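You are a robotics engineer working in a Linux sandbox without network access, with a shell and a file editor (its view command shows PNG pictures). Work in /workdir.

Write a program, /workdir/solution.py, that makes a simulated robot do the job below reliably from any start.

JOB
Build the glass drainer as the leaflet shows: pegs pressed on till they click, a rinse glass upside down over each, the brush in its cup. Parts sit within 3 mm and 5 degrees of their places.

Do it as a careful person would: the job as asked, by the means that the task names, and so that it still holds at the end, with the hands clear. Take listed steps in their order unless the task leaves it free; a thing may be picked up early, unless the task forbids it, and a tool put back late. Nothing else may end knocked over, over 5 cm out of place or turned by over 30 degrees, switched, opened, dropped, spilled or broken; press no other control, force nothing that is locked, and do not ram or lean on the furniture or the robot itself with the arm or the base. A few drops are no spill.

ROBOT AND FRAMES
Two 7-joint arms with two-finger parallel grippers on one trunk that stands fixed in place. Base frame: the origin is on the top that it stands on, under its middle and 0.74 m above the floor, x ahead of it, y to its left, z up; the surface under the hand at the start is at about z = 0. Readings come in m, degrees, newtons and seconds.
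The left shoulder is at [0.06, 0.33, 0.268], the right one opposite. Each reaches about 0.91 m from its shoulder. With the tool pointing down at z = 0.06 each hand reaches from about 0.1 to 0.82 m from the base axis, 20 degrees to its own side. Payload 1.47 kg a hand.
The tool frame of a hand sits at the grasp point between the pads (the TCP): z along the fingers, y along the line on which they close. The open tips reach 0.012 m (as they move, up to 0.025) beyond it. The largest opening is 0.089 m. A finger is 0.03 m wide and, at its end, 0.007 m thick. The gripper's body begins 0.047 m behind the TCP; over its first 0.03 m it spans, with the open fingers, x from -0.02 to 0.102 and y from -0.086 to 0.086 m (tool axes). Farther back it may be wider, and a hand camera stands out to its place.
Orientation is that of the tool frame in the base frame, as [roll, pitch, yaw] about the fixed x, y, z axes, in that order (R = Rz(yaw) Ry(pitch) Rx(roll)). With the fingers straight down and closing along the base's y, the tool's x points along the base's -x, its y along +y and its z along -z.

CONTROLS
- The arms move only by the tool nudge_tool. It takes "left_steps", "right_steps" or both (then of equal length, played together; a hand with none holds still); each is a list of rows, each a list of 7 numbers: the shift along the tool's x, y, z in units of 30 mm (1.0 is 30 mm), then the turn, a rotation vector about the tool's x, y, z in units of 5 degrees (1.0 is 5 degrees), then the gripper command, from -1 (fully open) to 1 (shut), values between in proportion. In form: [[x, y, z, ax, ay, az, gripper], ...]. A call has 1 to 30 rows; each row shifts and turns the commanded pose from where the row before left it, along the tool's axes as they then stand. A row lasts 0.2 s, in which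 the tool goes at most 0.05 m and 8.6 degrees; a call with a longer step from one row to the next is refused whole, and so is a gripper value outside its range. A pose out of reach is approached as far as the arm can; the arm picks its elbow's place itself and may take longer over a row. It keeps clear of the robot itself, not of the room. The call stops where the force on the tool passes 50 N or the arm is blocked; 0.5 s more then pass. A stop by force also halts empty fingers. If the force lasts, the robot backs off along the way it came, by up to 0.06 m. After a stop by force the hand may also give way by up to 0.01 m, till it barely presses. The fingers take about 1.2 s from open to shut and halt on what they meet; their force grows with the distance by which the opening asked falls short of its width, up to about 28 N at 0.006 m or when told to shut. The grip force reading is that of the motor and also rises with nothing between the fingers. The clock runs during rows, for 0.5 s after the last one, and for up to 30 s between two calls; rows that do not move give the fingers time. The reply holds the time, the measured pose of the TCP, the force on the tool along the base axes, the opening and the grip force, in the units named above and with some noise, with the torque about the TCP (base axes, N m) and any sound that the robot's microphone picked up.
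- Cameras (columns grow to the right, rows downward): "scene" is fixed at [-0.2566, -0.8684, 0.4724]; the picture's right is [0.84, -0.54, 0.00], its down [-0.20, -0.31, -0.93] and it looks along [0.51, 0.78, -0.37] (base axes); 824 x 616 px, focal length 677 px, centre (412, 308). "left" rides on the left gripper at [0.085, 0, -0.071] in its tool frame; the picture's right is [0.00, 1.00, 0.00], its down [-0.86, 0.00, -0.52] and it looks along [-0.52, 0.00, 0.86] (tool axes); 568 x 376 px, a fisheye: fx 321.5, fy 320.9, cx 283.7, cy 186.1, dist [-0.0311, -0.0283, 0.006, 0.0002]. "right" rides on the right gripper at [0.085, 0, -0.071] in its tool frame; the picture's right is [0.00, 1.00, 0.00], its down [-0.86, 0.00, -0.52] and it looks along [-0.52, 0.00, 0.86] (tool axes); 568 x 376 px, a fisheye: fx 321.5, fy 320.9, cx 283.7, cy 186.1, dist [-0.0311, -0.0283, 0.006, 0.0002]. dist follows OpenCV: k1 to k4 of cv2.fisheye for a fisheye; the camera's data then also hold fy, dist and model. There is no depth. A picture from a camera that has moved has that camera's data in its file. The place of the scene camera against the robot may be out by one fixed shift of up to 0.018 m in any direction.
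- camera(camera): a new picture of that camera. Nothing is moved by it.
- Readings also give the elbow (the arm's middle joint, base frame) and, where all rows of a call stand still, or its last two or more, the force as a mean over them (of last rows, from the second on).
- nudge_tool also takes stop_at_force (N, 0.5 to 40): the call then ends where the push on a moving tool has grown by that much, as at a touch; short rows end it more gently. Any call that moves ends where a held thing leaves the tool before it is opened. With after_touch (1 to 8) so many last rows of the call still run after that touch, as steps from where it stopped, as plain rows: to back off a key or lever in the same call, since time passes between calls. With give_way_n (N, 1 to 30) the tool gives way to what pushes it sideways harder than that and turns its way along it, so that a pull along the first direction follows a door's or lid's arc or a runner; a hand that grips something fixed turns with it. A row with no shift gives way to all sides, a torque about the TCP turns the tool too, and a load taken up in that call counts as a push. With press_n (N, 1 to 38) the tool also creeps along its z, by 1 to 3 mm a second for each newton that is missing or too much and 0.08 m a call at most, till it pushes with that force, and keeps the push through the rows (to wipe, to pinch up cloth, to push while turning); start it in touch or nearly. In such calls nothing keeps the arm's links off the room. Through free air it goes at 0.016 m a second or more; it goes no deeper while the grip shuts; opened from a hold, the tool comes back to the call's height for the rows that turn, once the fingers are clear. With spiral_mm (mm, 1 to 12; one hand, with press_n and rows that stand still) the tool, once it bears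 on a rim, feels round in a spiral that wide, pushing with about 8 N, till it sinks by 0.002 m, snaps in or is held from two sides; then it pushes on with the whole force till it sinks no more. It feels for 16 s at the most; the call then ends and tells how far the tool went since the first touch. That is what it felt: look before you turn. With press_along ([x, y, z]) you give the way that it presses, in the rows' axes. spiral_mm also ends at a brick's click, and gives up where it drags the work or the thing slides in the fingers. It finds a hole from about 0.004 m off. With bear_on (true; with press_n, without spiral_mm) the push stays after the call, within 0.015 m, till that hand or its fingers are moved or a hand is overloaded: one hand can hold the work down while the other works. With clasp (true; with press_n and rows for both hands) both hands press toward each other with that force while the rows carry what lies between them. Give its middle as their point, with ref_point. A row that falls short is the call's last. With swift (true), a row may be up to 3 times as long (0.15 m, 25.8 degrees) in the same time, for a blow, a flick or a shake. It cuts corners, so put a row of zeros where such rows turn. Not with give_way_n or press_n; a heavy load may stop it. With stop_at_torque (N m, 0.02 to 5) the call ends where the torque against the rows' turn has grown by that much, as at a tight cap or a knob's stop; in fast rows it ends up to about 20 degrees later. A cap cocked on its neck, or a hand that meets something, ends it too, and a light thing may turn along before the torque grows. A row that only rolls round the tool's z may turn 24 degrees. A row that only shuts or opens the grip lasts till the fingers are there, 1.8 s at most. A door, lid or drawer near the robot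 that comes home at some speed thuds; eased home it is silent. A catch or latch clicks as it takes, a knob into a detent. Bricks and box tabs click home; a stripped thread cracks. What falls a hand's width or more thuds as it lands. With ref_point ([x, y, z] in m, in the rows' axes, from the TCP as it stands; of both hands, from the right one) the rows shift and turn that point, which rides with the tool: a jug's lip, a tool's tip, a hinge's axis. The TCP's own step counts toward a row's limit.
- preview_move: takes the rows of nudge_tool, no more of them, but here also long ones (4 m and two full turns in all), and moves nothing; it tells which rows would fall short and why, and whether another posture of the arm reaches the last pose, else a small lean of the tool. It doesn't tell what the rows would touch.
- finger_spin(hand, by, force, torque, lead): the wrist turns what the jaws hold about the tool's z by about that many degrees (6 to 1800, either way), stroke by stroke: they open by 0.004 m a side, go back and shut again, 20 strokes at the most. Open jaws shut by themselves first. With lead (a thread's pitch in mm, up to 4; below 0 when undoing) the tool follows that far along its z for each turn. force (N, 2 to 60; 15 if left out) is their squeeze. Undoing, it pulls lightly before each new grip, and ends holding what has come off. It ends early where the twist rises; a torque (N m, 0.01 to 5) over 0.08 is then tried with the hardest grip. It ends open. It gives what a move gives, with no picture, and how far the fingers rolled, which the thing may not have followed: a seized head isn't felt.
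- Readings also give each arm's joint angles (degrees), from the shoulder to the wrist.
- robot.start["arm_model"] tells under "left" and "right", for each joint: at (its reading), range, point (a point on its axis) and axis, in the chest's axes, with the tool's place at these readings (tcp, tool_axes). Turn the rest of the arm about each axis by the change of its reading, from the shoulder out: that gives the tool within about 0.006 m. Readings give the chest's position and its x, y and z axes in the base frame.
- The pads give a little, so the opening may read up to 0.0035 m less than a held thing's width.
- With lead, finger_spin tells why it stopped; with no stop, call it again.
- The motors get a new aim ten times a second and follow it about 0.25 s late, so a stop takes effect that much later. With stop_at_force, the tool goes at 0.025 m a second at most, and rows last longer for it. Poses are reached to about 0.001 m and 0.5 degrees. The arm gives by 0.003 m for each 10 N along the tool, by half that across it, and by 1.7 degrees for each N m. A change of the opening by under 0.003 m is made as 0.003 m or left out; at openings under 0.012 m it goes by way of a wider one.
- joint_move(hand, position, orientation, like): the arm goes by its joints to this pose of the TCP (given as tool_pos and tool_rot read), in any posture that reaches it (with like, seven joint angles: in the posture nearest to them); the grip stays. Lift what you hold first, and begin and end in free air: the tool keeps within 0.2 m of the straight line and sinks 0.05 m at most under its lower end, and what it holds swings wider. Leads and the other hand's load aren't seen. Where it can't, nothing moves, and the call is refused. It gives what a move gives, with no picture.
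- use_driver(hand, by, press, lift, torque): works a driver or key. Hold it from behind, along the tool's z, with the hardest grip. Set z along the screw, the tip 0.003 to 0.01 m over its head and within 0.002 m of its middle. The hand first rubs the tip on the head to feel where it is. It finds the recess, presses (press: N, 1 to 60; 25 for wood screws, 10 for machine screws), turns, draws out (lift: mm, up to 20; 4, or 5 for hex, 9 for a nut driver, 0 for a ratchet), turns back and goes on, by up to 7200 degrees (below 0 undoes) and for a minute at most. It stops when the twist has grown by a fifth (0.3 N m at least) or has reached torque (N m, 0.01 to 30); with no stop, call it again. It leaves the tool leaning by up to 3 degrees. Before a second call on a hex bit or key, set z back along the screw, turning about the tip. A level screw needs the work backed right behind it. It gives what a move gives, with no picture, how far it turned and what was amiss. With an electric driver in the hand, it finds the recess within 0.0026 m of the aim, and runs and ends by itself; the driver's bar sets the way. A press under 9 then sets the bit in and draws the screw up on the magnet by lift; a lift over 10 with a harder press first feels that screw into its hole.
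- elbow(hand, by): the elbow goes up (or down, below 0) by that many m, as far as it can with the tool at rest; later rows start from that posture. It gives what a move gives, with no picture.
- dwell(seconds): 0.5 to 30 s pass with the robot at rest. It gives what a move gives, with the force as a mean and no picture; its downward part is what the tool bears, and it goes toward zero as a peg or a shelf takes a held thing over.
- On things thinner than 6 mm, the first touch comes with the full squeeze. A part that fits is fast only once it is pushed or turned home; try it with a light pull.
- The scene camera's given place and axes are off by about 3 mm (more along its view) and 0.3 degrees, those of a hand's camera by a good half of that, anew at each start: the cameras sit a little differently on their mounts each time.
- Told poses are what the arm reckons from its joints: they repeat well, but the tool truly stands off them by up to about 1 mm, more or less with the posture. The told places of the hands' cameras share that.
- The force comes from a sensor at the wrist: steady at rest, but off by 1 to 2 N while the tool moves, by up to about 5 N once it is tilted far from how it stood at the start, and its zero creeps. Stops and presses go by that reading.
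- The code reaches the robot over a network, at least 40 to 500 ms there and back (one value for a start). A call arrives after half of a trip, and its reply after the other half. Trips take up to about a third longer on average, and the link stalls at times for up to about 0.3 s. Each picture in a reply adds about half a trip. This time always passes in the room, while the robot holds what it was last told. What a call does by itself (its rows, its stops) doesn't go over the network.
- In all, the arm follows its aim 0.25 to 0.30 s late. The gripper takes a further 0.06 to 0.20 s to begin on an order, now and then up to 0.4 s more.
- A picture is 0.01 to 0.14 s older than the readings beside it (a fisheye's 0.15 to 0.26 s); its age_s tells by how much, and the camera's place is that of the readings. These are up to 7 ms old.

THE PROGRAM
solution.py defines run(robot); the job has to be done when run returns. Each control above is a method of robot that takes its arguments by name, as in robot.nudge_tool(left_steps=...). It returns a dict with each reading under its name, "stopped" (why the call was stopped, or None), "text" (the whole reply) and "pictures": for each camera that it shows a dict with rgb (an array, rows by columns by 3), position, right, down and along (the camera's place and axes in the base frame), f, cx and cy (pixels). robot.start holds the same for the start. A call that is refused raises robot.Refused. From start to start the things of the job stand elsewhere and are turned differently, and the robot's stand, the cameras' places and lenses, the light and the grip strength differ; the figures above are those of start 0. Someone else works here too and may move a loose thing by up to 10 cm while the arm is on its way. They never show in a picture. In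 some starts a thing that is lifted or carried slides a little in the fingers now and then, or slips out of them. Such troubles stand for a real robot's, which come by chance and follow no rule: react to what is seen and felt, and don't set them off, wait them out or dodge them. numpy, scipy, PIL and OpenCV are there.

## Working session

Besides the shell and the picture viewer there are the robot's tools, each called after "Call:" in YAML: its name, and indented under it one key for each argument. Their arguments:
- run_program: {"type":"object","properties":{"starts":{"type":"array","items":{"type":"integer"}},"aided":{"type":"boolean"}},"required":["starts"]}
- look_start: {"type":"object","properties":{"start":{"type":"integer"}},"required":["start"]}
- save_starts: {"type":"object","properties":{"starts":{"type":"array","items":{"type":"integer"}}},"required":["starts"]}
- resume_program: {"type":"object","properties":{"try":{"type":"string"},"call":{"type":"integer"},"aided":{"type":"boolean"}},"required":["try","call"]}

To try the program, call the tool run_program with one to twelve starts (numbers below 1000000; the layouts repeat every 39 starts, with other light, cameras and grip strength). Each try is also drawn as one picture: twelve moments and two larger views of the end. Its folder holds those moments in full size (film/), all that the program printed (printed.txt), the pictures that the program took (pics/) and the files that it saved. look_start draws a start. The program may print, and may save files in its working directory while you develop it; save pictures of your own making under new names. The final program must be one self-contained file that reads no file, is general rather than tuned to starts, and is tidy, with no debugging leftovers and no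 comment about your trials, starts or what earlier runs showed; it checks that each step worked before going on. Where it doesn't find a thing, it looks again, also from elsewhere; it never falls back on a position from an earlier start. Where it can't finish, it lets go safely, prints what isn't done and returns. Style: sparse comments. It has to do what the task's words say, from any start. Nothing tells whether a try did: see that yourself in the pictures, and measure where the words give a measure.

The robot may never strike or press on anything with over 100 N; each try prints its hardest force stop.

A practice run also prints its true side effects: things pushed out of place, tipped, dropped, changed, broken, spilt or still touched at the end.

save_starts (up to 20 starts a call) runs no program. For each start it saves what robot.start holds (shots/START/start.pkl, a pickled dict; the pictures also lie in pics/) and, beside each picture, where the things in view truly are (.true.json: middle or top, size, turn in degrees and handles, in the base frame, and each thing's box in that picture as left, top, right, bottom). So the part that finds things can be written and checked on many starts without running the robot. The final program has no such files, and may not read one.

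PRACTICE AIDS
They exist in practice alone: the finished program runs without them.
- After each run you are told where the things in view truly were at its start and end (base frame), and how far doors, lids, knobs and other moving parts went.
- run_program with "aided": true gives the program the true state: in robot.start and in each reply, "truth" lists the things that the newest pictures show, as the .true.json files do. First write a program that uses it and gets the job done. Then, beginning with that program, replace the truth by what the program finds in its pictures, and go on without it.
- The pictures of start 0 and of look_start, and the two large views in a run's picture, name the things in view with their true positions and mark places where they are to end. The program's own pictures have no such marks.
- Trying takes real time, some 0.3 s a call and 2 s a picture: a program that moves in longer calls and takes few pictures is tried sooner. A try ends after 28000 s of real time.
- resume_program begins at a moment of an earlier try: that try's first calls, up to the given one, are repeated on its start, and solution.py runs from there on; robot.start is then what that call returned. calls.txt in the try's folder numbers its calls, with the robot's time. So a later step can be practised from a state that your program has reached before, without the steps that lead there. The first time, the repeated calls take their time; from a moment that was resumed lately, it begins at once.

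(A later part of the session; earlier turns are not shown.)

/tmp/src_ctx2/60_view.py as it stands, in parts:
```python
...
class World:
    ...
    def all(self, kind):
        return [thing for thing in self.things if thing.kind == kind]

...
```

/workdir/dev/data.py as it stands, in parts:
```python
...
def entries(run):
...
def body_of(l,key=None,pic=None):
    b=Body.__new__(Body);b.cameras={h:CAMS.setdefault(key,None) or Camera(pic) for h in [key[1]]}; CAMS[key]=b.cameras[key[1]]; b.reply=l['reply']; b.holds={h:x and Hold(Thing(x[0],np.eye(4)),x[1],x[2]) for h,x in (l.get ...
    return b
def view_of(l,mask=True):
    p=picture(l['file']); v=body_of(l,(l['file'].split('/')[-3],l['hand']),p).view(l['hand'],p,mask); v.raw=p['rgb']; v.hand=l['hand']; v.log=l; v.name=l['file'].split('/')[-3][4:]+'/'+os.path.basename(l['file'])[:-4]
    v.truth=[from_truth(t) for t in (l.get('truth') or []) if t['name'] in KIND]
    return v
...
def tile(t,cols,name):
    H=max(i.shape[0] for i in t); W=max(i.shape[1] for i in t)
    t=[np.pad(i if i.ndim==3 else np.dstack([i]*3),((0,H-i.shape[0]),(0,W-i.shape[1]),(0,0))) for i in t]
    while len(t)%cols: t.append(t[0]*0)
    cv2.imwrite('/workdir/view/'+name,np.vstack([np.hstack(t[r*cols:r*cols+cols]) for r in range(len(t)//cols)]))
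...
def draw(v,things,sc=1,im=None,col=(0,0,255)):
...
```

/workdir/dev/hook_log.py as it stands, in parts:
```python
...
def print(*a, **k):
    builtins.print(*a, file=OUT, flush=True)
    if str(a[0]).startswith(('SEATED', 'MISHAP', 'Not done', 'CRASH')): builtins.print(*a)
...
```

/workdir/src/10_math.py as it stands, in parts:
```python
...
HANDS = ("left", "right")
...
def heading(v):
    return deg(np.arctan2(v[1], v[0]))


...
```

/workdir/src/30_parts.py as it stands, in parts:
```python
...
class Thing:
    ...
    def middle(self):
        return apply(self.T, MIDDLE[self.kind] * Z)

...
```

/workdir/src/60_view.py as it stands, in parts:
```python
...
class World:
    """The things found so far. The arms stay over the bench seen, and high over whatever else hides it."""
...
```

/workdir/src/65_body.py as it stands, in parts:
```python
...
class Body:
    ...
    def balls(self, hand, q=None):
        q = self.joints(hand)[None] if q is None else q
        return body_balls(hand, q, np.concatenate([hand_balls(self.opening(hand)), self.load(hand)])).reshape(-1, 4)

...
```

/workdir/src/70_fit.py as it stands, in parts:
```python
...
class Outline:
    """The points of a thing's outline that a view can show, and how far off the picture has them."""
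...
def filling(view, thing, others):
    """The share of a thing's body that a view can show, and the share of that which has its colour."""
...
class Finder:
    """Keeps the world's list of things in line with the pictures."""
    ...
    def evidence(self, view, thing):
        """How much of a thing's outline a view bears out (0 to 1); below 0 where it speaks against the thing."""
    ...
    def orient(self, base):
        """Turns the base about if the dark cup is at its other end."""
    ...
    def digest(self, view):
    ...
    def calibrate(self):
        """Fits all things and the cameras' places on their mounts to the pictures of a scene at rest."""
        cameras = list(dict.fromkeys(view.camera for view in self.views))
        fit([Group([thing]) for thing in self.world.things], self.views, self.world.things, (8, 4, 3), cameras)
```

```bash
cd /workdir; cat src/75_sight.py src/80_job.py dev/hook_log.py dev/build.sh dev/data.py dev/det.py dev/offline.py; ls runs
```

```text
# ---------------------------------------------------------------- looking

VANTAGES = np.array([turn(2, bearing) @ turn(0, slant) @ DOWN @ turn(2, roll)
                     for slant in (8, 25, 42) for bearing in range(0, 360, 30) for roll in range(0, 360, 45)])


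class Sight:
    def __init__(self, body):
        self.body, self.world = body, body.world
        self.views = []

    def snap(self, hand, picture=None):
        view = self.body.view(hand, picture)
        self.views.append(view)
        return view

    def look(self, target, distance, hands=HANDS, unlike=()):
        """A picture of the target from the easiest place that differs from the given views, or None."""
        body, found = self.body, []
        cameras = np.concatenate([pose(target) @ VANTAGES @ pose(-distance * s * Z) @ turn(0, -6) for s in (1, 1.35)])
        T, eyes = cameras @ inv(MOUNT), cameras[:, :3, 3]
        costs = 2 * (1 + T[:, 2, 2]) + 0.5 * (np.arange(len(T)) >= len(VANTAGES)) + 15 * np.maximum(0, 0.15 - T[:, 0, 3])
        for view in unlike:
            costs += 4 * np.exp(30 * (unit(eyes - target) @ unit(view.eye - target) - 1))
        tall = Solids(FIXTURES + self.world.all("leaflet"))
        costs += 6 * (tall.distance(np.linspace(target + 0.02 * Z, eyes, 14)[1:]).min(0) < 0.015)
        for hand in hands:
            space = body.space(hand, alone=True)
            found += [(r.cost, hand, r) for r in body.planner.best(space, T, 0 * Z, costs, body.joints(hand), 2)]
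        for _, hand, reach in sorted(found, key=lambda f: f[0]):
            try:
                body.travel(hand, reach.q)
            except Mishap:
                continue
            return self.snap(hand)
        return None

    def survey(self):
        world, tried = self.world, np.zeros(CELLS.shape[:2])
        for _ in range(20):
            need = cv2.GaussianBlur(world.unexplored() * 0.4 ** tried, (0, 0), 8)
            if need.max() < 0.14:
                break
            target = CELLS.reshape(-1, 3)[need.argmax()]
            tried += norm(CELLS - target, axis=2) < 0.17
            near = [view for view in self.views if view.shows(target)]
            view = self.look(target, 0.46, unlike=near)
            if view:
                world.absorb(view)
                self.detect()
                world.update()

    def begin(self):
        body = self.body
        for hand in HANDS:
            self.world.absorb(self.snap(hand, body.robot.start["pictures"][hand]))
        for hand in HANDS:
            body.shift(hand, max(0.0, 0.36 - body.pose(hand)[2, 3]) * Z)
            self.world.absorb(self.snap(hand))
        self.detect()
        self.world.update()
        self.survey()


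# ---------------------------------------------------------------- the job

class Job:
    def __init__(self, robot):
        self.body = Body(robot)
        self.world, self.planner = self.body.world, self.body.planner
        self.sight = Sight(self.body)

    def clasp(self, hand, thing, G, width):
        body = self.body
        body.fingers(hand, 0.0)
        if abs(body.opening(hand) + 0.0015 - width) > 0.005:
            raise Mishap(f"the {hand} fingers did not close on the {thing.kind}")
        body.holds[hand] = Hold(thing, G, width)

    def take(self, way):
        body, thing, hand, grip = self.body, way.thing, way.hand, way.grip
        body.fingers(hand, grip.opening)
        body.travel(hand, way.pick.q_hover, way.pick.q)
        planned, back = thing.T, way.pick.hover[:3, 3] - way.pick.T[:3, 3]
        for start, end in ((1, 0.55), (0.55, 0)):
            self.sight.confirm(thing, hand)
            distance, angle = gap(planned, thing.T)
            if distance > 0.012 or angle > 12:
                raise Mishap(f"the {thing.kind} is not where it was")
            T = thing.T @ inv(planned) @ way.pick.T
            body.move(hand, pose(start * back) @ T, pose(end * back) @ T, stop_at_force=6)
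        self.clasp(hand, thing, grip.T, grip.width)
        self.world.things.remove(thing)
        body.move(hand, pose(0.015 * Z) @ T, pose(back) @ T)
        self.sight.snap(hand)

    def lower(self, hand, T):
        """Lowers a held part until it bears; returns how far short of T the tool stopped."""
        body = self.body
        above = pose((body.pose(hand)[2, 3] - T[2, 3]) * Z) @ T
        if not body.slide(hand, above, pose(0.004 * Z) @ T, pace=0.01, stop_at_force=4):
            body.slide(hand, pose(-0.003 * Z) @ T, pace=0.001, stop_at_force=3)
        return body.pose(hand)[2, 3] - T[2, 3]

    def release(self, hand, T, back):
        body, hold = self.body, self.body.holds[hand]
        body.fingers(hand, release_opening(hold.width))
        body.holds[hand], hold.thing.T = None, T
        self.world.things.append(hold.thing)
        body.move(hand, pose(back) @ body.pose(hand))

    def set_down(self, hand, put, rest):
        body, hold = self.body, self.body.holds[hand]
        body.travel(hand, put.q_hover, put.q)
        self.lower(hand, put.T)
        T = put.T @ inv(hold.G)
        kind = hold.thing.kind
        self.release(hand, resting(kind, rest, apply(T, MIDDLE[kind] * Z), heading(T[:3, 1]) - 90), 0.06 * Z)

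    def hand_over(self, giver, grip):
        body, taker, hold = self.body, other(giver), self.body.holds[giver]
        meetings = self.planner.meetings(hold.thing, giver, hold.G, hold.width, grip)
        if not meetings:
            raise Mishap("the hands find no place to meet")
        give, take = meetings[0]
        body.travel(giver, give.q)
        body.fingers(taker, grip.opening)
        body.travel(taker, take.q_hover)
        self.sight.snap(giver)
        self.sight.snap(taker)
        body.move(taker, take.T, stop_at_force=6)
        self.clasp(taker, hold.thing, inv(give.T @ inv(hold.G)) @ take.T, grip.width)
        body.fingers(giver, release_opening(hold.width))
        body.holds[giver] = None
        body.move(giver, give.hover)

    def seat(self, hand, seat):
        body, hold = self.body, self.body.holds[hand]
        thing, kind = hold.thing, hold.thing.kind
        puts = self.planner.placings(thing, hand, hold.G, hold.width, seat, near=body.joints(hand))
        if not puts:
            raise Mishap(f"the {hand} hand cannot bring the {kind} to its place")
        put = puts[0]
        body.travel(hand, put.q_hover, put.q)
        self.sight.snap(hand)
        short = self.lower(hand, put.T)
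        along = (-put.T[2, :3]).tolist()
        if kind == "peg" or short > 0.003:
            body.nudge(hand, [np.eye(4)] * 3, press_n=30 if kind == "peg" else 8, spiral_mm=4, press_along=along)
        self.release(hand, put.T @ inv(hold.G), put.hover[:3, 3] - put.T[:3, 3])
        thing.seat = seat
        self.sight.snap(hand)

    def choose(self, kind, seat):
        loose = [thing for thing in self.world.all(kind) if thing.seat is None]
        for stops in range(3):
            ways = [way for way in (self.planner.way(thing, seat, stops) for thing in loose) if way]
            if ways:
                return min(ways, key=lambda way: way.cost)
        raise Mishap(f"no {kind} can be brought to its place")

    def advance(self, kind, seat):
        way = self.choose(kind, seat)
        self.take(way)
        if way.stop:
            return self.set_down(way.hand, *way.stop)
        if way.second:
            self.hand_over(way.hand, way.second)
        self.seat(other(way.hand) if way.second else way.hand, seat)

    def work(self):
        self.sight.begin()
        for hand in HANDS:
            self.sight.look(self.world.base.middle, 0.24, [hand])
        failures = 0
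        for kind in SEATS:
            for seat in range(len(SEATS[kind]))[::-1]:
                while seat not in [thing.seat for thing in self.world.all(kind)]:
                    try:
                        self.advance(kind, seat)
                    except Mishap as mishap:
                        print("MISHAP", mishap)
                        failures += 1
                        if failures > 5 or any(self.body.holds.values()):
                            return
                        for hand in HANDS:
                            if self.body.pose(hand)[2, 3] < 0.1:
                                self.body.fingers(hand, 0.08)
                                self.body.shift(hand, 0.05 * Z)


def run(robot):
    Job(robot).work()


# ---- dev only: logging
import pickle, time, traceback, sys, builtins
OUT = open('dev.txt', 'w')
def print(*a, **k):
    builtins.print(*a, file=OUT, flush=True)
    if str(a[0]).startswith(('SEATED', 'MISHAP', 'Not done', 'CRASH')): builtins.print(*a)
LOG = []
VERBOSE = 1
class Spy:
    def __init__(s, r): s.r, s.start, s.Refused, s.n, s.last = r, r.start, r.Refused, 0, r.start
    def __getattr__(s, name):
        def call(**kw):
            s.n += 1; t = time.time()
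            try: out = getattr(s.r, name)(**kw)
            except s.Refused as e:
                s.n -= 1
                print(f'#{s.n} REFUSED', e, {k: np.round(v, 3).tolist() if k != 'hand' else v for k, v in kw.items() if 'steps' not in k}, [s.last.get(h + '_joint angles') for h in HANDS]); raise
            s.last = out if name != 'camera' else {**s.last, **out}
            if name == 'joint_move':
                h = kw['hand']; q = from_reading(h, [kw['like'], out[h + '_joint angles']]); e = link_poses(h, q)[:, 3, :3, 3]
                if norm(e[0] - e[1]) > .012: print(f'#{s.n} POSTURE OFF', round(norm(e[0] - e[1]), 3), deg(q).round().tolist())
            if name not in ('camera', 'dwell') and (VERBOSE > 1 or VERBOSE and (out['stopped'] or 'heard' in out['text'])):
                h = kw.get('hand') or ('left' if 'left_steps' in kw else 'right')
                opt = {k: v for k, v in kw.items() if k not in ('left_steps', 'right_steps', 'hand', 'position', 'orientation', 'like', 'press_along')}
                txt = [l for l in out['text'].split('\n') if not l.startswith(('left_', 'right_', 'time', 'chest')) and 'joints allow' not in l]
                txt = [l.split(';')[0].replace('the force on the tool changed by as much as was asked', 'touch') for l in txt]
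                fr = sys._getframe(1); who = []
                while fr and len(who) < 6: who.append(fr.f_code.co_name); fr = fr.f_back
                who = [w for w in who if w not in ('nudge', 'slide', 'move', 'walk', 'work', 'run', 'advance')][:2]
                print(f"#{s.n} t{out['time']:.0f} {name[:5]} {h[0]} {'<'.join(who)} {opt or ''} p{out[h+'_tool_pos']} F{out[h+'_wrist_force']} w{out[h+'_gripper_width']}", ' '.join(txt)[:300])
            return out
        return call
_view = Body.view
def view(self, hand, picture=None):
    v = _view(self, hand, picture)
    v.truth = self.robot.last.get('truth'); v.n = 0 if picture else self.robot.n
    fr = sys._getframe(1); who = []
    while fr and len(who) < 5: who.append(fr.f_code.co_name); fr = fr.f_back
    LOG.append(dict(n=v.n, hand=hand, reply={k: x for k, x in self.reply.items() if k.startswith(HANDS)}, truth=v.truth, who=who,
        holds={h: x and (x.thing.kind, x.G, x.width) for h, x in self.holds.items()}, things=[(t.kind, t.T, t.seat) for t in self.world.things]))
    return v
Body.view = view
def dump_world(w, name):
    im = np.dstack([(w.clutter_gap == 0) * 255, np.clip(w.wood, 0, 2) * 60 + (w.wood > 0) * 80, (w.room_depth > 0) * 80 + w.known * 170]).astype(np.uint8)
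    cv2.imwrite(name, cv2.resize(im[::-1], None, fx=2, fy=2, interpolation=0))
_advance = Job.advance
def advance(self, *a):
    b = self.body
    pickle.dump(dict(world={**vars(self.world), 'things': [vars(t) for t in self.world.things]}, asked=b.asked, extra=getattr(self.sight, 'shifts', None)), open(f'state_{b.robot.n}.pkl', 'wb'))
    print(f'== #{b.robot.n} t{b.reply["time"]:.0f} advance', a)
    return _advance(self, *a)
Job.advance = advance
_choose = Job.choose
def choose(self, *a):
    w = _choose(self, *a)
    print('  way', w.hand, w.thing.middle.round(3), 'tilt %.0f' % lean(w.pick.T @ DOWN), 'second' if w.second else 'stop' if w.stop else '', 'cost %.1f' % w.cost)
    return w
Job.choose = choose
def restore(job, name):
    d = pickle.load(open('/workdir/runs/' + name, 'rb')); vars(job.world).update(d['world']); job.body.asked = d['asked']
    def make(v): t = Thing(v['kind'], v['T']); vars(t).update(v); return t
    job.world.things = [make(v) for v in job.world.things]
    if d['extra'] is not None: job.sight.shifts = d['extra']
    job.sight.begin = lambda: None
def run(robot):
    job = Job(Spy(robot)); t = time.time()
    try: MAIN(job)
    except Exception: print('CRASH', traceback.format_exc()[-900:])
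    print('SEATED', sum(t.seat is not None for t in job.world.things), 'calls', job.body.robot.n, 'pictures', len(LOG), 'wall %.0f cpu %.0f' % (time.time() - t, time.process_time()))
    pickle.dump(LOG, open('log.pkl', 'wb')); dump_world(job.world, 'world.png')
MAIN = Job.work
#!/bin/bash
# usage: dev/build.sh [hook ...]
cd /workdir; cat src/*.py > solution.py; for h in "$@"; do cat dev/hook_$h.py >> solution.py; done; python3 -m py_compile solution.py && wc -l solution.py
import os, sys, glob, json, pickle, numpy as np, cv2
os.environ['OMP_NUM_THREADS']='1'
NS={}
exec(''.join(open(f).read() for f in sorted(glob.glob('/workdir/src/*.py'))),NS)
globals().update(NS)
KIND={'drip pan':'pan','rinse glass':'glass','glass brush':'brush','drying peg':'peg','drainer base':'base','glass drainer leaflet':'leaflet'}
RUNS=['007_start2','011_start2','011_start0','011_start29','014_start0','014_start29','014_start16','014_start20','014_start21','014_start7']
def from_truth(t):
    k=KIND[t['name']]; tilt=min(RESTS[k],key=lambda r:abs(r-t['tilt']))
    if k=='leaflet': return Thing(k,pose([*t['centre'][:2],0])@turn(2,t['yaw']))
    n=Thing(k,resting(k,tilt,t['centre'][:2],t['yaw'] if tilt not in (0,180) or k in('base','pan') else 0))
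    n.up=t['centre'][2]-n.middle[2]
    if abs(n.up)>.003 and k!='base': n.T=pose(n.up*Z)@n.T
    return n
class FakeRobot:
    def __init__(s,r): s.start=r
def entries(run):
    L=pickle.load(open(f'/workdir/runs/{run}/log.pkl','rb'))
    fs=sorted((f for f in glob.glob(f'/workdir/runs/{run}/pics/*.png') if 'scene' not in f), key=lambda f:(int(os.path.basename(f).split('_')[0]),f))
    if len(fs)==len(L)+2: fs=fs[2:]
    assert len(fs)==len(L),(run,len(fs),len(L))
    for l,f in zip(L,fs):
        assert l['hand'] in f,(l['hand'],f)
        l['file']=f
    return L
def picture(f):
    d=json.load(open(f[:-4]+'.json')); d['rgb']=cv2.imread(f)[...,::-1].copy(); return d
CAMS={}
def body_of(l,key=None,pic=None):
    b=Body.__new__(Body);b.cameras={h:CAMS.setdefault(key,None) or Camera(pic) for h in [key[1]]}; CAMS[key]=b.cameras[key[1]]; b.reply=l['reply']; b.holds={h:x and Hold(Thing(x[0],np.eye(4)),x[1],x[2]) for h,x in (l.get('holds') or dict.fromkeys(HANDS)).items()}
    return b
def view_of(l,mask=True):
    p=picture(l['file']); v=body_of(l,(l['file'].split('/')[-3],l['hand']),p).view(l['hand'],p,mask); v.raw=p['rgb']; v.hand=l['hand']; v.log=l; v.name=l['file'].split('/')[-3][4:]+'/'+os.path.basename(l['file'])[:-4]
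    v.truth=[from_truth(t) for t in (l.get('truth') or []) if t['name'] in KIND]
    return v
def start_views(s):
    r=pickle.load(open(f'/workdir/shots/{s}/start.pkl','rb')); out=[]
    for h in HANDS:
        p=r['pictures'][h]; v=body_of(dict(reply=r),(s,h),p).view(h,p); v.raw=p['rgb']; v.hand=h; v.name=f'{s}/{h}'; out.append(v)
    return out
def show(v,gamma=.75): return (255*(v.raw[...,::-1]/255.)**gamma).astype(np.uint8).copy()
def tile(t,cols,name):
    H=max(i.shape[0] for i in t); W=max(i.shape[1] for i in t)
    t=[np.pad(i if i.ndim==3 else np.dstack([i]*3),((0,H-i.shape[0]),(0,W-i.shape[1]),(0,0))) for i in t]
    while len(t)%cols: t.append(t[0]*0)
    cv2.imwrite('/workdir/view/'+name,np.vstack([np.hstack(t[r*cols:r*cols+cols]) for r in range(len(t)//cols)]))
def label(im,s): cv2.putText(im,s,(5,16),0,.5,(0,255,255),1); return im
def draw(v,things,sc=1,im=None,col=(0,0,255)):
    im=cv2.resize(show(v),None,fx=sc,fy=sc,interpolation=cv2.INTER_CUBIC) if im is None else im
    for t in things:
        eye=apply(inv(t.T),v.eye)
        for p in SHAPES[t.kind]:
            P,_=p.outline(eye,norm(eye-p.centre)*.012)
            for u in (v.project(apply(t.T,P))+.5)*sc-.5: cv2.circle(im,tuple(np.round(u).astype(int).tolist()),1,col,-1 if sc>1 else 0)
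    return im

def selfcal(r):
    L=entries(r); k=next((i for i,l in enumerate(L) if l['who'][1] not in('begin','look')),len(L))
    V=[view_of(l) for l in L[:k]]; tr=[]
    for v in V:
        for t in v.truth:
            if not any(norm(t.middle-o.middle)<.02 and o.kind==t.kind for o in tr): tr.append(t)
    th=[Thing(t.kind,t.T.copy()) for t in tr]
    fit([Group([t]) for t in th],V,th,cameras=[CAMS[r,h] for h in HANDS])
    return L[k:],th
import sys; sys.path.insert(0,'/workdir/dev')
from data import *
import time,copy
def report(th,tr):
    out=[]; left=list(tr)
    for t in sorted(th,key=lambda t:t.kind):
        c=[o for o in left if o.kind==t.kind and norm(o.middle-t.middle)<.015 and o.rest==t.rest]
        if c:
            o=c[0]; left.remove(o); e=norm(o.middle-t.middle)*1000
            a=0 if t.rest in(0,180) and t.kind not in('base','pan','leaflet') else gap(o.T,t.T)[1]
            if t.kind=='pan': a=min(a,180-a)
            out.append('%s%.0f'%(t.kind[:2],e)+('/%.0fdeg'%a if a>3 else ''))
        else: out.append('FALSE-%s-%s%s'%(t.kind,t.rest,t.middle[:2].round(2)))
    return ' '.join(out),[o.kind for o in left]
if __name__=='__main__':
  for r in sys.argv[1:] or RUNS:
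    L=[l for l in entries(r)]
    k=next((i for i,l in enumerate(L) if l['who'][1] not in('begin','look')),len(L))
    V=[view_of(l) for l in L[:k]]
    tr=[]
    for v in V:
        for t in v.truth:
            if not any(norm(t.middle-o.middle)<.02 and o.kind==t.kind for o in tr): tr.append(t)
    b=body_of(L[0],(r,'left')); W=World(np.concatenate([b.balls(h) for h in HANDS])); F=Finder(W); ims=[]
    print(r); last=None
    for v in V:
        t0=time.time(); F.digest(v); F.calibrate(); [F.orient(t) for t in W.all('base')]; s=report(W.things,tr)
        if s!=last: print('  ',v.name,'%.1fs'%(time.time()-t0),*s)
        last=s; ims.append(label(draw(v,W.things),v.name))
    tile(ims,4,f'det_{r}.jpg')
import sys,time,pickle,glob; sys.path.insert(0,'/workdir/dev')
from layouts import things
src=''.join(open(f).read() for f in sorted(glob.glob('/workdir/src/[1-5]*.py')))
exec(src)
KIND={'drip pan':'pan','rinse glass':'glass','glass brush':'brush','drying peg':'peg','drainer base':'base','glass drainer leaflet':'leaflet'}
def from_truth(t):
    k=KIND[t['name']]; tilt=min(RESTS[k],key=lambda r:abs(r-t['tilt']))
    return Thing(k,resting(k,tilt,t['centre'][:2],t['yaw'])) if k!='leaflet' else Thing(k,pose([*t['centre'][:2],0])@turn(2,t['yaw']))
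class TrueWorld:
    def __init__(s,th):
        s.things=[from_truth(t) for t in th if t['name'] in KIND]; s.base=[t for t in s.things if t.kind=='base'][0]; s.Bi=inv(s.base.T)
    def beyond(s,P):
        L=apply(s.Bi,P); d=np.minimum(.45-L[...,1],.85-abs(L[...,0]))
        return np.minimum(d,np.hypot(np.maximum(np.hypot(L[...,0]-.58,L[...,1]-.36)-.06,0),np.maximum(L[...,2]-.25,0)))
    def inside(s,P):
        L=apply(s.Bi,P); return np.minimum(.7-abs(L[...,0]),L[...,1]+.4)-.03
    def spots(s,skip):
        g=np.mgrid[-.6:.6:.02,-.32:.35:.02].reshape(2,-1).T; P=apply(s.base.T,np.c_[g,0*g[:,0]+.01])
        return P[:,:2],np.minimum(Solids(FIXTURES+[t for t in s.things if t not in skip]).distance(P),s.beyond(P))
def layout(s):
    th=things(s)
    if s==17: th+=[dict(name='drainer base',centre=[.396,.241,0],yaw=-135,tilt=0),dict(name='glass drainer leaflet',centre=[.65,.07,0],yaw=-135,tilt=0)]
    return th
if __name__=='__main__':
  for s in map(int,sys.argv[1:]):
    w=TrueWorld(layout(s)); pl=Planner(w); out=[]; t0=time.time()
    for kind in SEATS:
        for seat in range(len(SEATS[kind])):
            for it in range(4):
                cand=[t for t in w.things if t.kind==kind and t.seat is None]; best=None
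                for stops in range(3):
                    ws=[x for x in (pl.way(t,seat,stops) for t in cand) if x]
                    if ws: best=min(ws,key=lambda x:x.cost); break
                if not best: out.append(kind+':FAIL'); break
                out.append('%s:%s%d%s(%.1f)'%(kind[:2],best.hand[0],lean(best.pick.T@DOWN),'H%d'%lean(best.second.T) if best.second else '>%d'%lean(best.stop[0].T@DOWN) if best.stop else '',best.cost))
                if best.stop:
                    P=best.stop[0].T@inv(best.grip.T); best.thing.T=resting(kind,best.stop[1],apply(P,MIDDLE[kind]*Z),heading(P[:3,1])-90)
                else: best.thing.T=w.base.T@SEATS[kind][seat]; best.thing.seat=seat; break
    print(s,'%.0fs'%(time.time()-t0),' '.join(out),flush=True)
002_start1
004_start2
005_start2
006_start8
007_start2
008_start2
009_start2
010_start2
011_start0
011_start2
011_start29
012_start29
013_start29
014_start0
014_start16
014_start20
014_start21
014_start29
014_start7
```

```bash
cd /workdir; (time python3 dev/det.py 007_start2 011_start2 011_start0 011_start29 014_start0 > /tmp/d1.txt 2>&1) & (python3 dev/det.py 014_start29 014_start16 014_start20 014_start21 014_start7 > /tmp/d2.txt 2>&1); wait; cat /tmp/d1.txt /tmp/d2.txt
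```

```text
007_start2
   start2/000_left 1.5s ba3 FALSE-brush-0[0.62 0.43] pa3 pe2 pe2 ['glass', 'glass', 'glass', 'brush', 'peg', 'leaflet']
   start2/000_right 0.8s ba1 le3 pa2 pe1 pe1 pe1 ['glass', 'glass', 'glass', 'brush']
   start2/003_left 1.1s ba1 le3 pa1 pe1 pe1 pe1 ['glass', 'glass', 'glass', 'brush']
   start2/006_right 1.5s ba1 le3 pa1 pe0 pe1 pe0 ['glass', 'glass', 'glass', 'brush']
   start2/010_right 1.6s ba1 gl1 le3 pa1 pe0 pe1 pe0 ['glass', 'glass', 'brush']
   start2/018_right 1.4s ba0 gl1 gl0 le2 pa1 pe1 pe1 pe1 ['glass', 'brush']
   start2/031_left 1.5s ba0 gl1 gl0 gl1 le3 pa1 pe0 pe0 pe0 ['brush']
   start2/051_left 1.6s ba0 gl1 gl0 gl1 le3 pa0 pe0 pe0 pe0 ['brush']
011_start2
   start2/000_left 1.7s ba3 FALSE-brush-0[0.62 0.43] pa3 pe2 pe2 ['glass', 'glass', 'glass', 'brush', 'peg', 'leaflet']
   start2/000_right 1.1s ba1 le3 pa2 pe1 pe1 pe1 ['glass', 'glass', 'glass', 'brush']
   start2/003_left 0.9s ba1 le3 pa1 pe1 pe1 pe1 ['glass', 'glass', 'glass', 'brush']
   start2/006_right 1.1s ba1 le3 pa1 pe0 pe1 pe0 ['glass', 'glass', 'glass', 'brush']
   start2/010_right 1.2s ba1 gl1 FALSE-glass-180[0.15 0.09] le3 pa1 pe0 pe0 pe0 ['glass', 'glass', 'brush']
   start2/014_right 1.1s ba0 gl0 FALSE-glass-180[0.15 0.09] gl1 le2 pa1 pe1 pe1 pe1 ['glass', 'brush']
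   start2/022_left 0.8s ba0 gl0 FALSE-glass-180[0.16 0.09] gl1 le2 pa1 pe0 pe0 pe1 ['glass', 'brush']
   start2/026_left 1.3s ba0 gl0 FALSE-glass-180[0.15 0.09] gl0 le2 pa1 pe1 pe0 pe1 ['glass', 'brush']
   start2/030_left 1.7s ba0 gl1 FALSE-glass-180[0.15 0.09] gl0 le2 pa0 pe1 pe0 pe0 ['glass', 'brush']
   start2/034_right 1.6s ba0 gl1 FALSE-glass-180[0.15 0.09] gl0 le2 pa0 pe1 pe0 pe1 ['glass', 'brush']
011_start0
   start0/000_left 1.0s gl4 pe3 ['pan', 'glass', 'glass', 'brush', 'peg', 'peg', 'leaflet', 'base']
   start0/000_right 1.0s ba5 br4 gl4 gl4 le3 pe3 ['pan', 'glass', 'peg', 'peg']
   start0/003_left 0.5s ba4 br3 gl3 gl4 le3 pe3 ['pan', 'glass', 'peg', 'peg']
   start0/007_right 0.5s ba4 br3 gl4 gl3 le3 pe3 ['pan', 'glass', 'peg', 'peg']
   start0/011_right 1.1s ba3 br2 gl2 gl2 gl1 le2 pe2 pe4 ['pan', 'peg']
   start0/014_left 1.3s ba3 br2 gl2 gl2 gl1 le2 pe2 pe3 ['pan', 'peg']
   start0/018_left 1.5s ba2 br2 gl2 gl1 gl1 le2 pa2 pe1 pe1 ['peg']
   start0/021_left 1.5s ba2 br2 gl2 gl2 gl1 le2 pa1 pe2 pe2 pe1 []
   start0/025_left 2.0s ba2 br2 gl2 gl2 gl1 le2 pa1 pe2 pe1 pe1 []
   start0/036_left 2.1s ba3 br2 gl2 gl2 gl1 le2 pa1 pe1 pe1 pe1 []
011_start29
   start29/000_left 1.2s ba3/180deg br5 le2 pe2 ['pan', 'glass', 'glass', 'glass', 'peg', 'peg']
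   start29/000_right 1.4s ba1 br2 gl2 gl2 gl2 le2 pe1 pe2 pe1 ['pan']
   start29/007_right 1.2s ba1 br2 gl1 gl1 gl2 le2 pe1 pe2 pe1 ['pan']
   start29/010_left 1.2s ba1 br1 gl1 gl2 gl2 le2 pe1 pe1 pe1 ['pan']
   start29/015_right 1.6s ba1 br1 gl0 gl1 gl1 le1 pe1 pe2 pe0 ['pan']
   start29/023_left 1.1s ba1 br1 gl0 gl1 gl1 le1 pa0 pe1 pe2 pe0 []
   start29/028_right 1.7s ba1 br0 gl0 gl1 gl1 le1 pa0 pe1 pe2 pe0 []
   start29/045_left 1.5s ba1 br1 gl0 gl1 gl1 le2 pa0 pe1 pe1 pe0 []
014_start0
   start0/000_left 0.8s gl4 pe3 ['pan', 'glass', 'glass', 'brush', 'peg', 'peg', 'leaflet', 'base']
   start0/000_right 1.1s ba5 br4 gl4 gl4 le3 pe3 ['pan', 'glass', 'peg', 'peg']
   start0/003_left 0.5s ba4 br3 gl3 gl4 le3 pe3 ['pan', 'glass', 'peg', 'peg']
   start0/007_right 0.5s ba4 br3 gl3 gl3 le3 pe3 ['pan', 'glass', 'peg', 'peg']
   start0/013_right 1.0s ba3 br2 gl2 gl2 gl1 le2 pe2 pe4 ['pan', 'peg']
   start0/023_left 1.6s ba2 br2 gl2 gl1 gl1 le2 pa2 pe1 pe1 ['peg']
   start0/026_left 1.0s ba2 br2 gl2 gl1 gl1 le2 pa1 pe1 pe2 pe1 []
   start0/031_left 1.8s ba2 br2 gl2 gl2 gl1 le2 pa1 pe1 pe1 pe1 []
   start0/062_left 2.7s ba1 br1 gl1 gl2 gl1 le2 pa1 pe1 pe1 pe1 []
   start0/072_right 2.3s ba1 br1 gl1 gl1 gl1 le2 pa2 pe1 pe1 pe1 []
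014_start29
   start29/000_left 0.8s ba3/180deg br5 le2 pe2 ['pan', 'glass', 'glass', 'glass', 'peg', 'peg']
   start29/000_right 1.9s ba1 br2 gl2 gl2 gl2 le2 pe1 pe2 pe1 ['pan']
   start29/007_right 1.5s ba1 br2 gl1 gl1 gl2 le2 pe1 pe2 pe1 ['pan']
   start29/012_left 1.2s ba1 br1 gl1 gl2 gl2 le2 pe1 pe1 pe1 ['pan']
   start29/017_right 1.8s ba1 br0 gl0 gl1 gl1 le1 pe1 pe2 pe0 ['pan']
   start29/031_left 1.8s ba1 br0 gl1 gl1 gl1 le1 pa0 pe1 pe2 pe0 []
   start29/038_right 2.5s ba1 br0 gl0 gl1 gl1 le1 pa0 pe1 pe2 pe0 []
   start29/058_left 2.7s ba1 br0 gl0 gl1 gl1 le2 pa0 pe0 pe1 pe0 []
   start29/066_right 2.3s ba0 br0 gl0 gl1 gl1 le2 pa0 pe0 pe1 pe0 []
014_start16
   start16/000_left 1.2s pa2 pe4 ['glass', 'glass', 'glass', 'brush', 'peg', 'peg', 'leaflet', 'base']
   start16/000_right 0.5s ba5 le4 pa2 pe4 ['glass', 'glass', 'glass', 'brush', 'peg', 'peg']
   start16/003_left 0.9s ba5 le4 pa2 pe4 pe5 ['glass', 'glass', 'glass', 'brush', 'peg']
   start16/007_right 0.9s ba6 le4 pa2 pe4 pe5 ['glass', 'glass', 'glass', 'brush', 'peg']
   start16/012_left 1.1s ba5 le3 pa1 pe3 pe4 ['glass', 'glass', 'glass', 'brush', 'peg']
   start16/018_right 2.2s ba2 br4 gl2 le1 pa1 pe2 pe2 pe5 ['glass', 'glass']
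   start16/043_right 0.8s ba1 br3 gl1 le1 pa1 pe2 pe2 pe4 ['glass', 'glass']
   start16/047_left 2.7s FALSE-base-0[0.28 0.19] br0 gl1 gl1 gl1 le2 pa0 pe1 pe0 pe1 ['base']
   start16/050_left 1.4s FALSE-base-0[0.28 0.19] br1 gl1 gl1 gl0 le2 pa0 pe1 pe0 pe1 ['base']
   start16/061_right 1.6s FALSE-base-0[0.28 0.2 ] br1 gl1 gl1 gl0 le2 pa0 pe0 pe0 pe1 ['base']
   start16/073_left 2.2s FALSE-base-0[0.28 0.2 ] br1 gl0 gl1 gl0 le1 pa0 pe1 pe0 pe1 ['base']
   start16/082_left 2.1s ba1 br1 gl0 gl1 gl0 le1 pa0 pe0 pe1 pe1 []
   start16/090_right 1.7s ba1 br1 gl1 gl1 gl0 le1 pa1 pe1 pe1 pe1 []
014_start20
   start20/000_left 1.1s ba2 gl3 gl2 pa0 pe1 pe1 pe1 ['glass', 'brush', 'leaflet']
   start20/000_right 0.5s ba1 gl1 gl1 le3 pa1 pe2 pe2 pe1 ['glass', 'brush']
   start20/003_left 1.2s ba1 gl1 gl1 le2 pa1 pe2 pe2 pe1 ['glass', 'brush']
   start20/007_right 0.8s ba2 gl2 gl0 le1 pa1 pe3 pe3 pe2 ['glass', 'brush']
   start20/012_right 1.9s ba3 br1 gl2 gl2 gl0 le2 pa3 pe4 pe4 pe2 []
   start20/017_left 1.6s ba2 br2 gl1 gl1 gl2 le2 pa1 pe2 pe2 pe1 []
   start20/028_right 1.0s ba2 br1 gl1 gl1 gl2 le2 pa1 pe3 pe2 pe1 []
   start20/033_left 1.0s ba2 br2 gl1 gl1 gl2 le2 pa1 pe2 pe2 pe1 []
   start20/038_left 1.5s ba2 br2 gl1 gl1 gl2 le1 pa1 pe2 pe2 pe1 []
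   start20/044_left 2.7s ba1 br1 gl1 gl1 gl1 le2 pa1 pe2 pe2 pe1 []
   start20/051_right 1.5s ba1 br1 gl1 gl0 gl1 le3 pa1 pe2 pe2 pe1 []
014_start21
   start21/000_left 0.9s ba4 gl4 gl3 pa4 pe4 pe4 ['glass', 'brush', 'peg', 'leaflet']
   start21/000_right 0.8s ba2 gl2 gl1 le4 pa3 pe2 pe2 ['glass', 'brush', 'peg']
   start21/003_left 1.5s ba3 br3 gl2 gl1 le4 pa2 pe2 pe2 pe1 ['glass']
   start21/007_right 1.5s ba3 br3 gl2 gl2 le3 pa3 pe2 pe2 pe1 ['glass']
   start21/016_right 0.9s ba1 br0 gl2 gl1 gl2 le2 pa2 pe0 pe0 pe2 []
   start21/035_left 2.3s ba1 br2 gl2 gl1 gl2 le2 pa1 pe0 pe0 pe1 []
   start21/040_left 1.7s ba0 br1 gl2 gl1 gl2 le2 pa1 pe1 pe0 pe0 []
   start21/057_left 1.9s ba1 br1 gl1 gl1 gl2 le2 pa0 pe1 pe1 pe0 []
   start21/066_right 1.8s ba0 br1 gl1 gl1 gl2 le2 pa1 pe1 pe0 pe0 []
014_start7
   start7/000_left 0.6s pe3 ['pan', 'glass', 'glass', 'brush', 'peg', 'peg', 'leaflet', 'base', 'glass']
   start7/000_right 0.7s ba3 pe3 ['pan', 'glass', 'glass', 'brush', 'peg', 'peg', 'leaflet', 'glass']
   start7/003_left 1.0s ba3 le2 pe3 pe2 ['pan', 'glass', 'glass', 'brush', 'peg', 'glass']
   start7/007_right 0.7s ba4 le1 pe3 pe2 ['pan', 'glass', 'glass', 'brush', 'peg', 'glass']
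   start7/010_right 1.1s ba3 gl2 gl3 le1 pe3 pe2 ['pan', 'brush', 'peg', 'glass']
   start7/017_right 1.1s ba2 gl1 gl1 gl2 le0 pe2 pe0 ['pan', 'brush', 'peg']
   start7/023_left 1.6s ba2 gl1 gl1 gl2 le1 pa1 pe2 pe0 pe2 ['brush']
   start7/029_right 0.8s ba1 gl1 gl1 gl2 le1 pa1 pe2 pe0 pe2 ['brush']
   start7/049_left 1.3s ba1 gl1 gl1 gl2 le1 pa1 pe1 pe0 pe1 ['brush']
   start7/055_left 1.1s ba1 gl1 gl1 gl2 le1 pa1 pe1 pe1 pe0 ['brush']
   start7/060_left 1.5s ba1 gl0 gl0 gl2 le1 pa1 pe1 pe1 pe0 ['brush']
   start7/065_right 2.0s ba0 br1 gl0 gl0 gl0 le1 pa1 pe1 pe1 pe0 []
   start7/080_right 1.3s ba1 br1 gl0 gl0 gl0 le1 pa1 pe1 pe1 pe0 []
   start7/088_left 1.8s ba1 br1 gl0 gl0 gl0 le1 pa1 pe1 pe0 pe1 []
   start7/095_right 1.8s ba0 br0 gl0 gl0 gl1 le2 pa0 pe1 pe0 pe1 []
real	1m29.311s
user	1m27.933s
sys	0m0.848s
```

```bash
cd /workdir; cat runs/014_start0/dev.txt | cut -c1-260 | head -80; cat runs/014_start0/printed.txt | head; ls runs/014_start0
```

```text
== #59 t80 advance ('pan', 0)
  way right [0.108 0.174 0.008] tilt 0  cost 0.7
#80 t111 nudge r lower<seat {'stop_at_force': 3} p[0.2603, -0.1777, 0.0386] F[-0.4, 0.2, 0.7] w0.0838 stopped in row 6 (right hand): touch
== #84 t114 advance ('peg', 2)
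  way right [ 0.383 -0.137  0.014] tilt 25 stop cost 2.3
#106 t158 nudge r lower<set_down {'stop_at_force': 3} p[0.3966, 0.0326, 0.0519] F[0.2, -0.1, 0.0] w0.0166 stopped in row 7 (right hand): touch
== #108 t160 advance ('peg', 2)
  way left [0.401 0.015 0.028] tilt 0  cost 0.9
  confirm peg [0.0049 0.    ]
#134 t201 nudge l lower<seat {'stop_at_force': 4} p[0.2597, -0.2482, 0.0911] F[0.0, 0.0, 0.1] w0.0166 stopped in row 7 (left hand): touch
#135 t205 nudge l seat {'press_n': 30, 'spiral_mm': 4} p[0.2598, -0.2487, 0.0767] F[-0.5, 0.0, 0.8] w0.0166 the left tool went since the first touch: [0.0003, -0.0004, -0.0116] heard: snap stopped in row 3 (left hand): it sank and bears again, or is held from 
== #139 t208 advance ('peg', 1)
  way left [0.145 0.052 0.014] tilt 15 stop cost 3.2
#160 t271 nudge l lower<set_down {'stop_at_force': 3} p[0.2425, 0.0677, 0.0289] F[-0.2, 0.2, 0.5] w0.0166 stopped in row 7 (left hand): touch
== #162 t274 advance ('peg', 1)
  way right [0.24  0.06  0.014] tilt 25 stop cost 2.3
#185 t315 nudge r lower<set_down {'stop_at_force': 3} p[0.3965, 0.0322, 0.0515] F[0.1, -0.4, 0.0] w0.0166 stopped in row 7 (right hand): touch
== #187 t318 advance ('peg', 1)
  way left [0.401 0.015 0.028] tilt 0  cost 0.9
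  confirm peg [0.0039 0.    ]
#212 t353 nudge l lower<seat {'stop_at_force': 4} p[0.2599, -0.1781, 0.089] F[-0.5, 0.5, 0.5] w0.0166 stopped in row 7 (left hand): touch
#213 t357 nudge l seat {'press_n': 30, 'spiral_mm': 4} p[0.2601, -0.1784, 0.0753] F[0.2, 0.1, 0.8] w0.0166 the left tool went since the first touch: [0.0, 0.0, -0.0123] heard: snap stopped in row 3 (left hand): it sank and bears again, or is held from two side
== #217 t360 advance ('peg', 0)
  way left [ 0.144 -0.118  0.014] tilt 0 stop cost 3.2
#236 t397 nudge l lower<set_down {'stop_at_force': 3} p[0.3883, 0.0129, 0.0267] F[-0.4, 0.0, 0.4] w0.0166 stopped in row 7 (left hand): touch
== #238 t400 advance ('peg', 0)
  way left [0.4   0.02  0.014] tilt 15 stop cost 2.9
#258 t433 nudge l lower<set_down {'stop_at_force': 3} p[0.4049, 0.0213, 0.0543] F[-0.5, 0.6, 0.5] w0.0166 stopped in row 6 (left hand): touch
== #260 t435 advance ('peg', 0)
  way left [0.392 0.018 0.028] tilt 0  cost 0.9
  confirm peg [0.0128 0.    ]
MISHAP the peg is not where it was
== #268 t448 advance ('peg', 0)
  way left [0.404 0.021 0.028] tilt 0  cost 0.9
#288 t478 nudge l lower<seat {'stop_at_force': 4} p[0.26, -0.1082, 0.0912] F[-0.2, 0.5, 0.8] w0.0166 stopped in row 7 (left hand): touch
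#289 t482 nudge l seat {'press_n': 30, 'spiral_mm': 4} p[0.2599, -0.109, 0.0763] F[-0.1, 0.2, 0.8] w0.0166 the left tool went since the first touch: [-0.0002, -0.0004, -0.0126] heard: snap stopped in row 3 (left hand): it sank and bears again, or is held from 
== #293 t485 advance ('glass', 2)
  way right [ 0.414 -0.245  0.036] tilt 0 second cost 0.0
#316 REFUSED it found no way there; nothing moved {'hand': 'left', 'position': [0.266, 0.187, 0.251], 'orientation': [9.564, 50.964, -84.246], 'like': [13.982, 34.498, -31.706, 150.946, 61.789, 143.795, -19.393]} [[10.1, 26.7, -23.6, 132.4, 55.7, 127.7, -20.7]
#339 t560 nudge l lower<seat {'stop_at_force': 3} p[0.2598, -0.2488, 0.093] F[-0.1, 0.1, 0.5] w0.0499 stopped in row 7 (left hand): touch
== #343 t564 advance ('glass', 1)
  way right [ 0.346 -0.406  0.036] tilt 0 second cost 0.2
#369 REFUSED it found no way there; nothing moved {'hand': 'left', 'position': [0.263, 0.152, 0.257], 'orientation': [-40.697, 30.641, 157.509], 'like': [3.414, 38.154, -0.143, 127.864, 50.347, 140.684, 61.877]} [[16.8, 16.8, -13.9, 117.4, 30.6, 121.6, 33.3], 
#370 REFUSED it found no way there; nothing moved {'hand': 'left', 'position': [0.263, 0.152, 0.257], 'orientation': [-40.697, 30.641, 157.509], 'like': [3.414, 38.154, -0.143, 127.864, 50.347, 140.684, 61.877]} [[10.1, 27.5, -7.1, 122.6, 40.4, 131.1, 47.5], [
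#391 t637 nudge l lower<seat {'stop_at_force': 3} p[0.2601, -0.1785, 0.0927] F[-0.3, -0.1, 0.7] w0.0506 stopped in row 7 (left hand): touch
== #395 t641 advance ('glass', 0)
  way left [ 0.2   -0.418  0.036] tilt 15 second cost 1.1
#410 REFUSED it found no way there; nothing moved {'hand': 'left', 'position': [0.239, -0.295, 0.171], 'orientation': [149.705, 20.812, -40.091], 'like': [54.853, 43.845, 11.807, 69.549, 28.801, 74.575, 19.762]} [[69.0, 60.2, 19.1, 37.5, -6.7, 72.5, -41.3], [2
#439 t707 nudge r lower<seat {'stop_at_force': 3} p[0.2602, -0.1078, 0.0937] F[0.0, -0.2, 0.1] w0.0499 stopped in row 5 (right hand): touch
== #443 t711 advance ('brush', 0)
  way right [ 0.306 -0.473  0.06 ] tilt 0  cost 1.4
#462 t737 nudge r lower<seat {'stop_at_force': 3} p[0.2601, -0.3121, 0.1346] F[-0.3, -0.8, 0.0] w0.0317 stopped in row 6 (right hand): touch
SEATED 8 calls 466 pictures 78 wall 1183 cpu 98
MISHAP the peg is not where it was
SEATED 8 calls 466 pictures 78 wall 1183 cpu 98
calls.txt
dev.txt
film
film.png
log.pkl
pics
printed.txt
solution.py
state_108.pkl
state_139.pkl
state_162.pkl
state_187.pkl
state_217.pkl
state_238.pkl
state_260.pkl
state_268.pkl
state_293.pkl
state_343.pkl
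state_395.pkl
state_443.pkl
state_59.pkl
state_84.pkl
world.png
```

```bash
cd /workdir; python3 - <<'E'
import cv2,numpy as np
a=cv2.imread('view/det_011_start2.jpg'); b=cv2.imread('view/det_014_start16.jpg')
def c(im,i): return im[376*(i//4):376*(i//4+1),568*(i%4):568*(i%4+1)]
print(a.shape,b.shape)
cv2.imwrite('view/t.jpg',np.vstack([np.hstack([c(a,4),c(a,5),c(a,6)]),np.hstack([c(b,6),c(b,7),c(b,8)])]))
E
```

```text
(1128, 2272, 3) (1504, 2272, 3)
```

View /workdir/view/t.jpg

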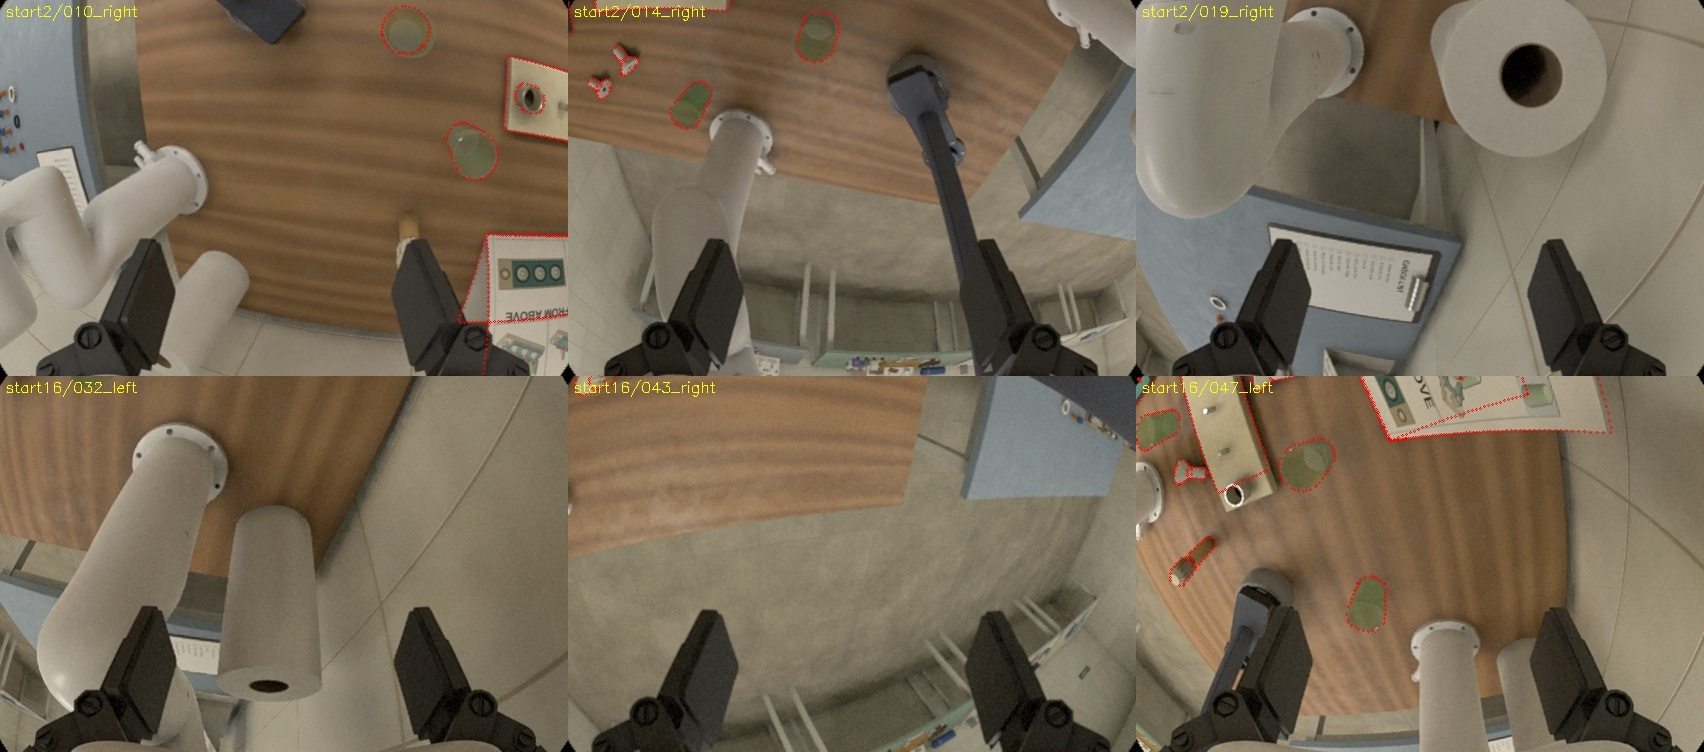

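```bash
cd /workdir; cat > /tmp/a.py <<'E'
import sys; sys.path.insert(0,'/workdir/dev')
from data import *
r='014_start16'
L=entries(r); V=[view_of(l) for l in L[:9]]
b=body_of(L[0],(r,'left')); W=World(np.concatenate([b.balls(h) for h in HANDS])); F=Finder(W)
for v in V[:8]:
    if v is V[7]:
        t=W.base; print('before',t.middle,heading(t.T[:3,0]),[ (o.middle,heading(o.T[:3,0])) for o in v.truth if o.kind=='base'])
        print(filling(v,t,W.things),F.evidence(v,t))
        o=Outline(v,t,W.things); print(o.whole,len(o.points),o.matched.round(1),o.offset.round(1),o.strength.round(1),o.bare)
        tile([draw(v,W.things,2),cv2.resize((v.colours['cream']*255).astype(np.uint8),None,fx=2,fy=2)],2,'t.jpg')
    F.digest(v); F.calibrate(); [F.orient(t) for t in W.all('base')]
    print([(t.middle.round(3),heading(t.T[:3,0]).round()) for t in W.all('base')])
E
python3 /tmp/a.py
```

```text
[]
[(array([0.25 , 0.171, 0.009]), np.float64(-135.0))]
[(array([0.25 , 0.171, 0.009]), np.float64(-135.0))]
[(array([0.25 , 0.172, 0.009]), np.float64(-135.0))]
[(array([0.251, 0.172, 0.009]), np.float64(-135.0))]
[(array([0.254, 0.169, 0.009]), np.float64(-134.0))]
[(array([0.254, 0.169, 0.009]), np.float64(-134.0))]
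before [0.25394841 0.16892168 0.009     ] -134.00364976894886 []
(np.float64(0.0), np.float32(0.0)) 0.0
93 0 [] [] [] []
[(array([0.254, 0.169, 0.009]), np.float64(-134.0))]
```

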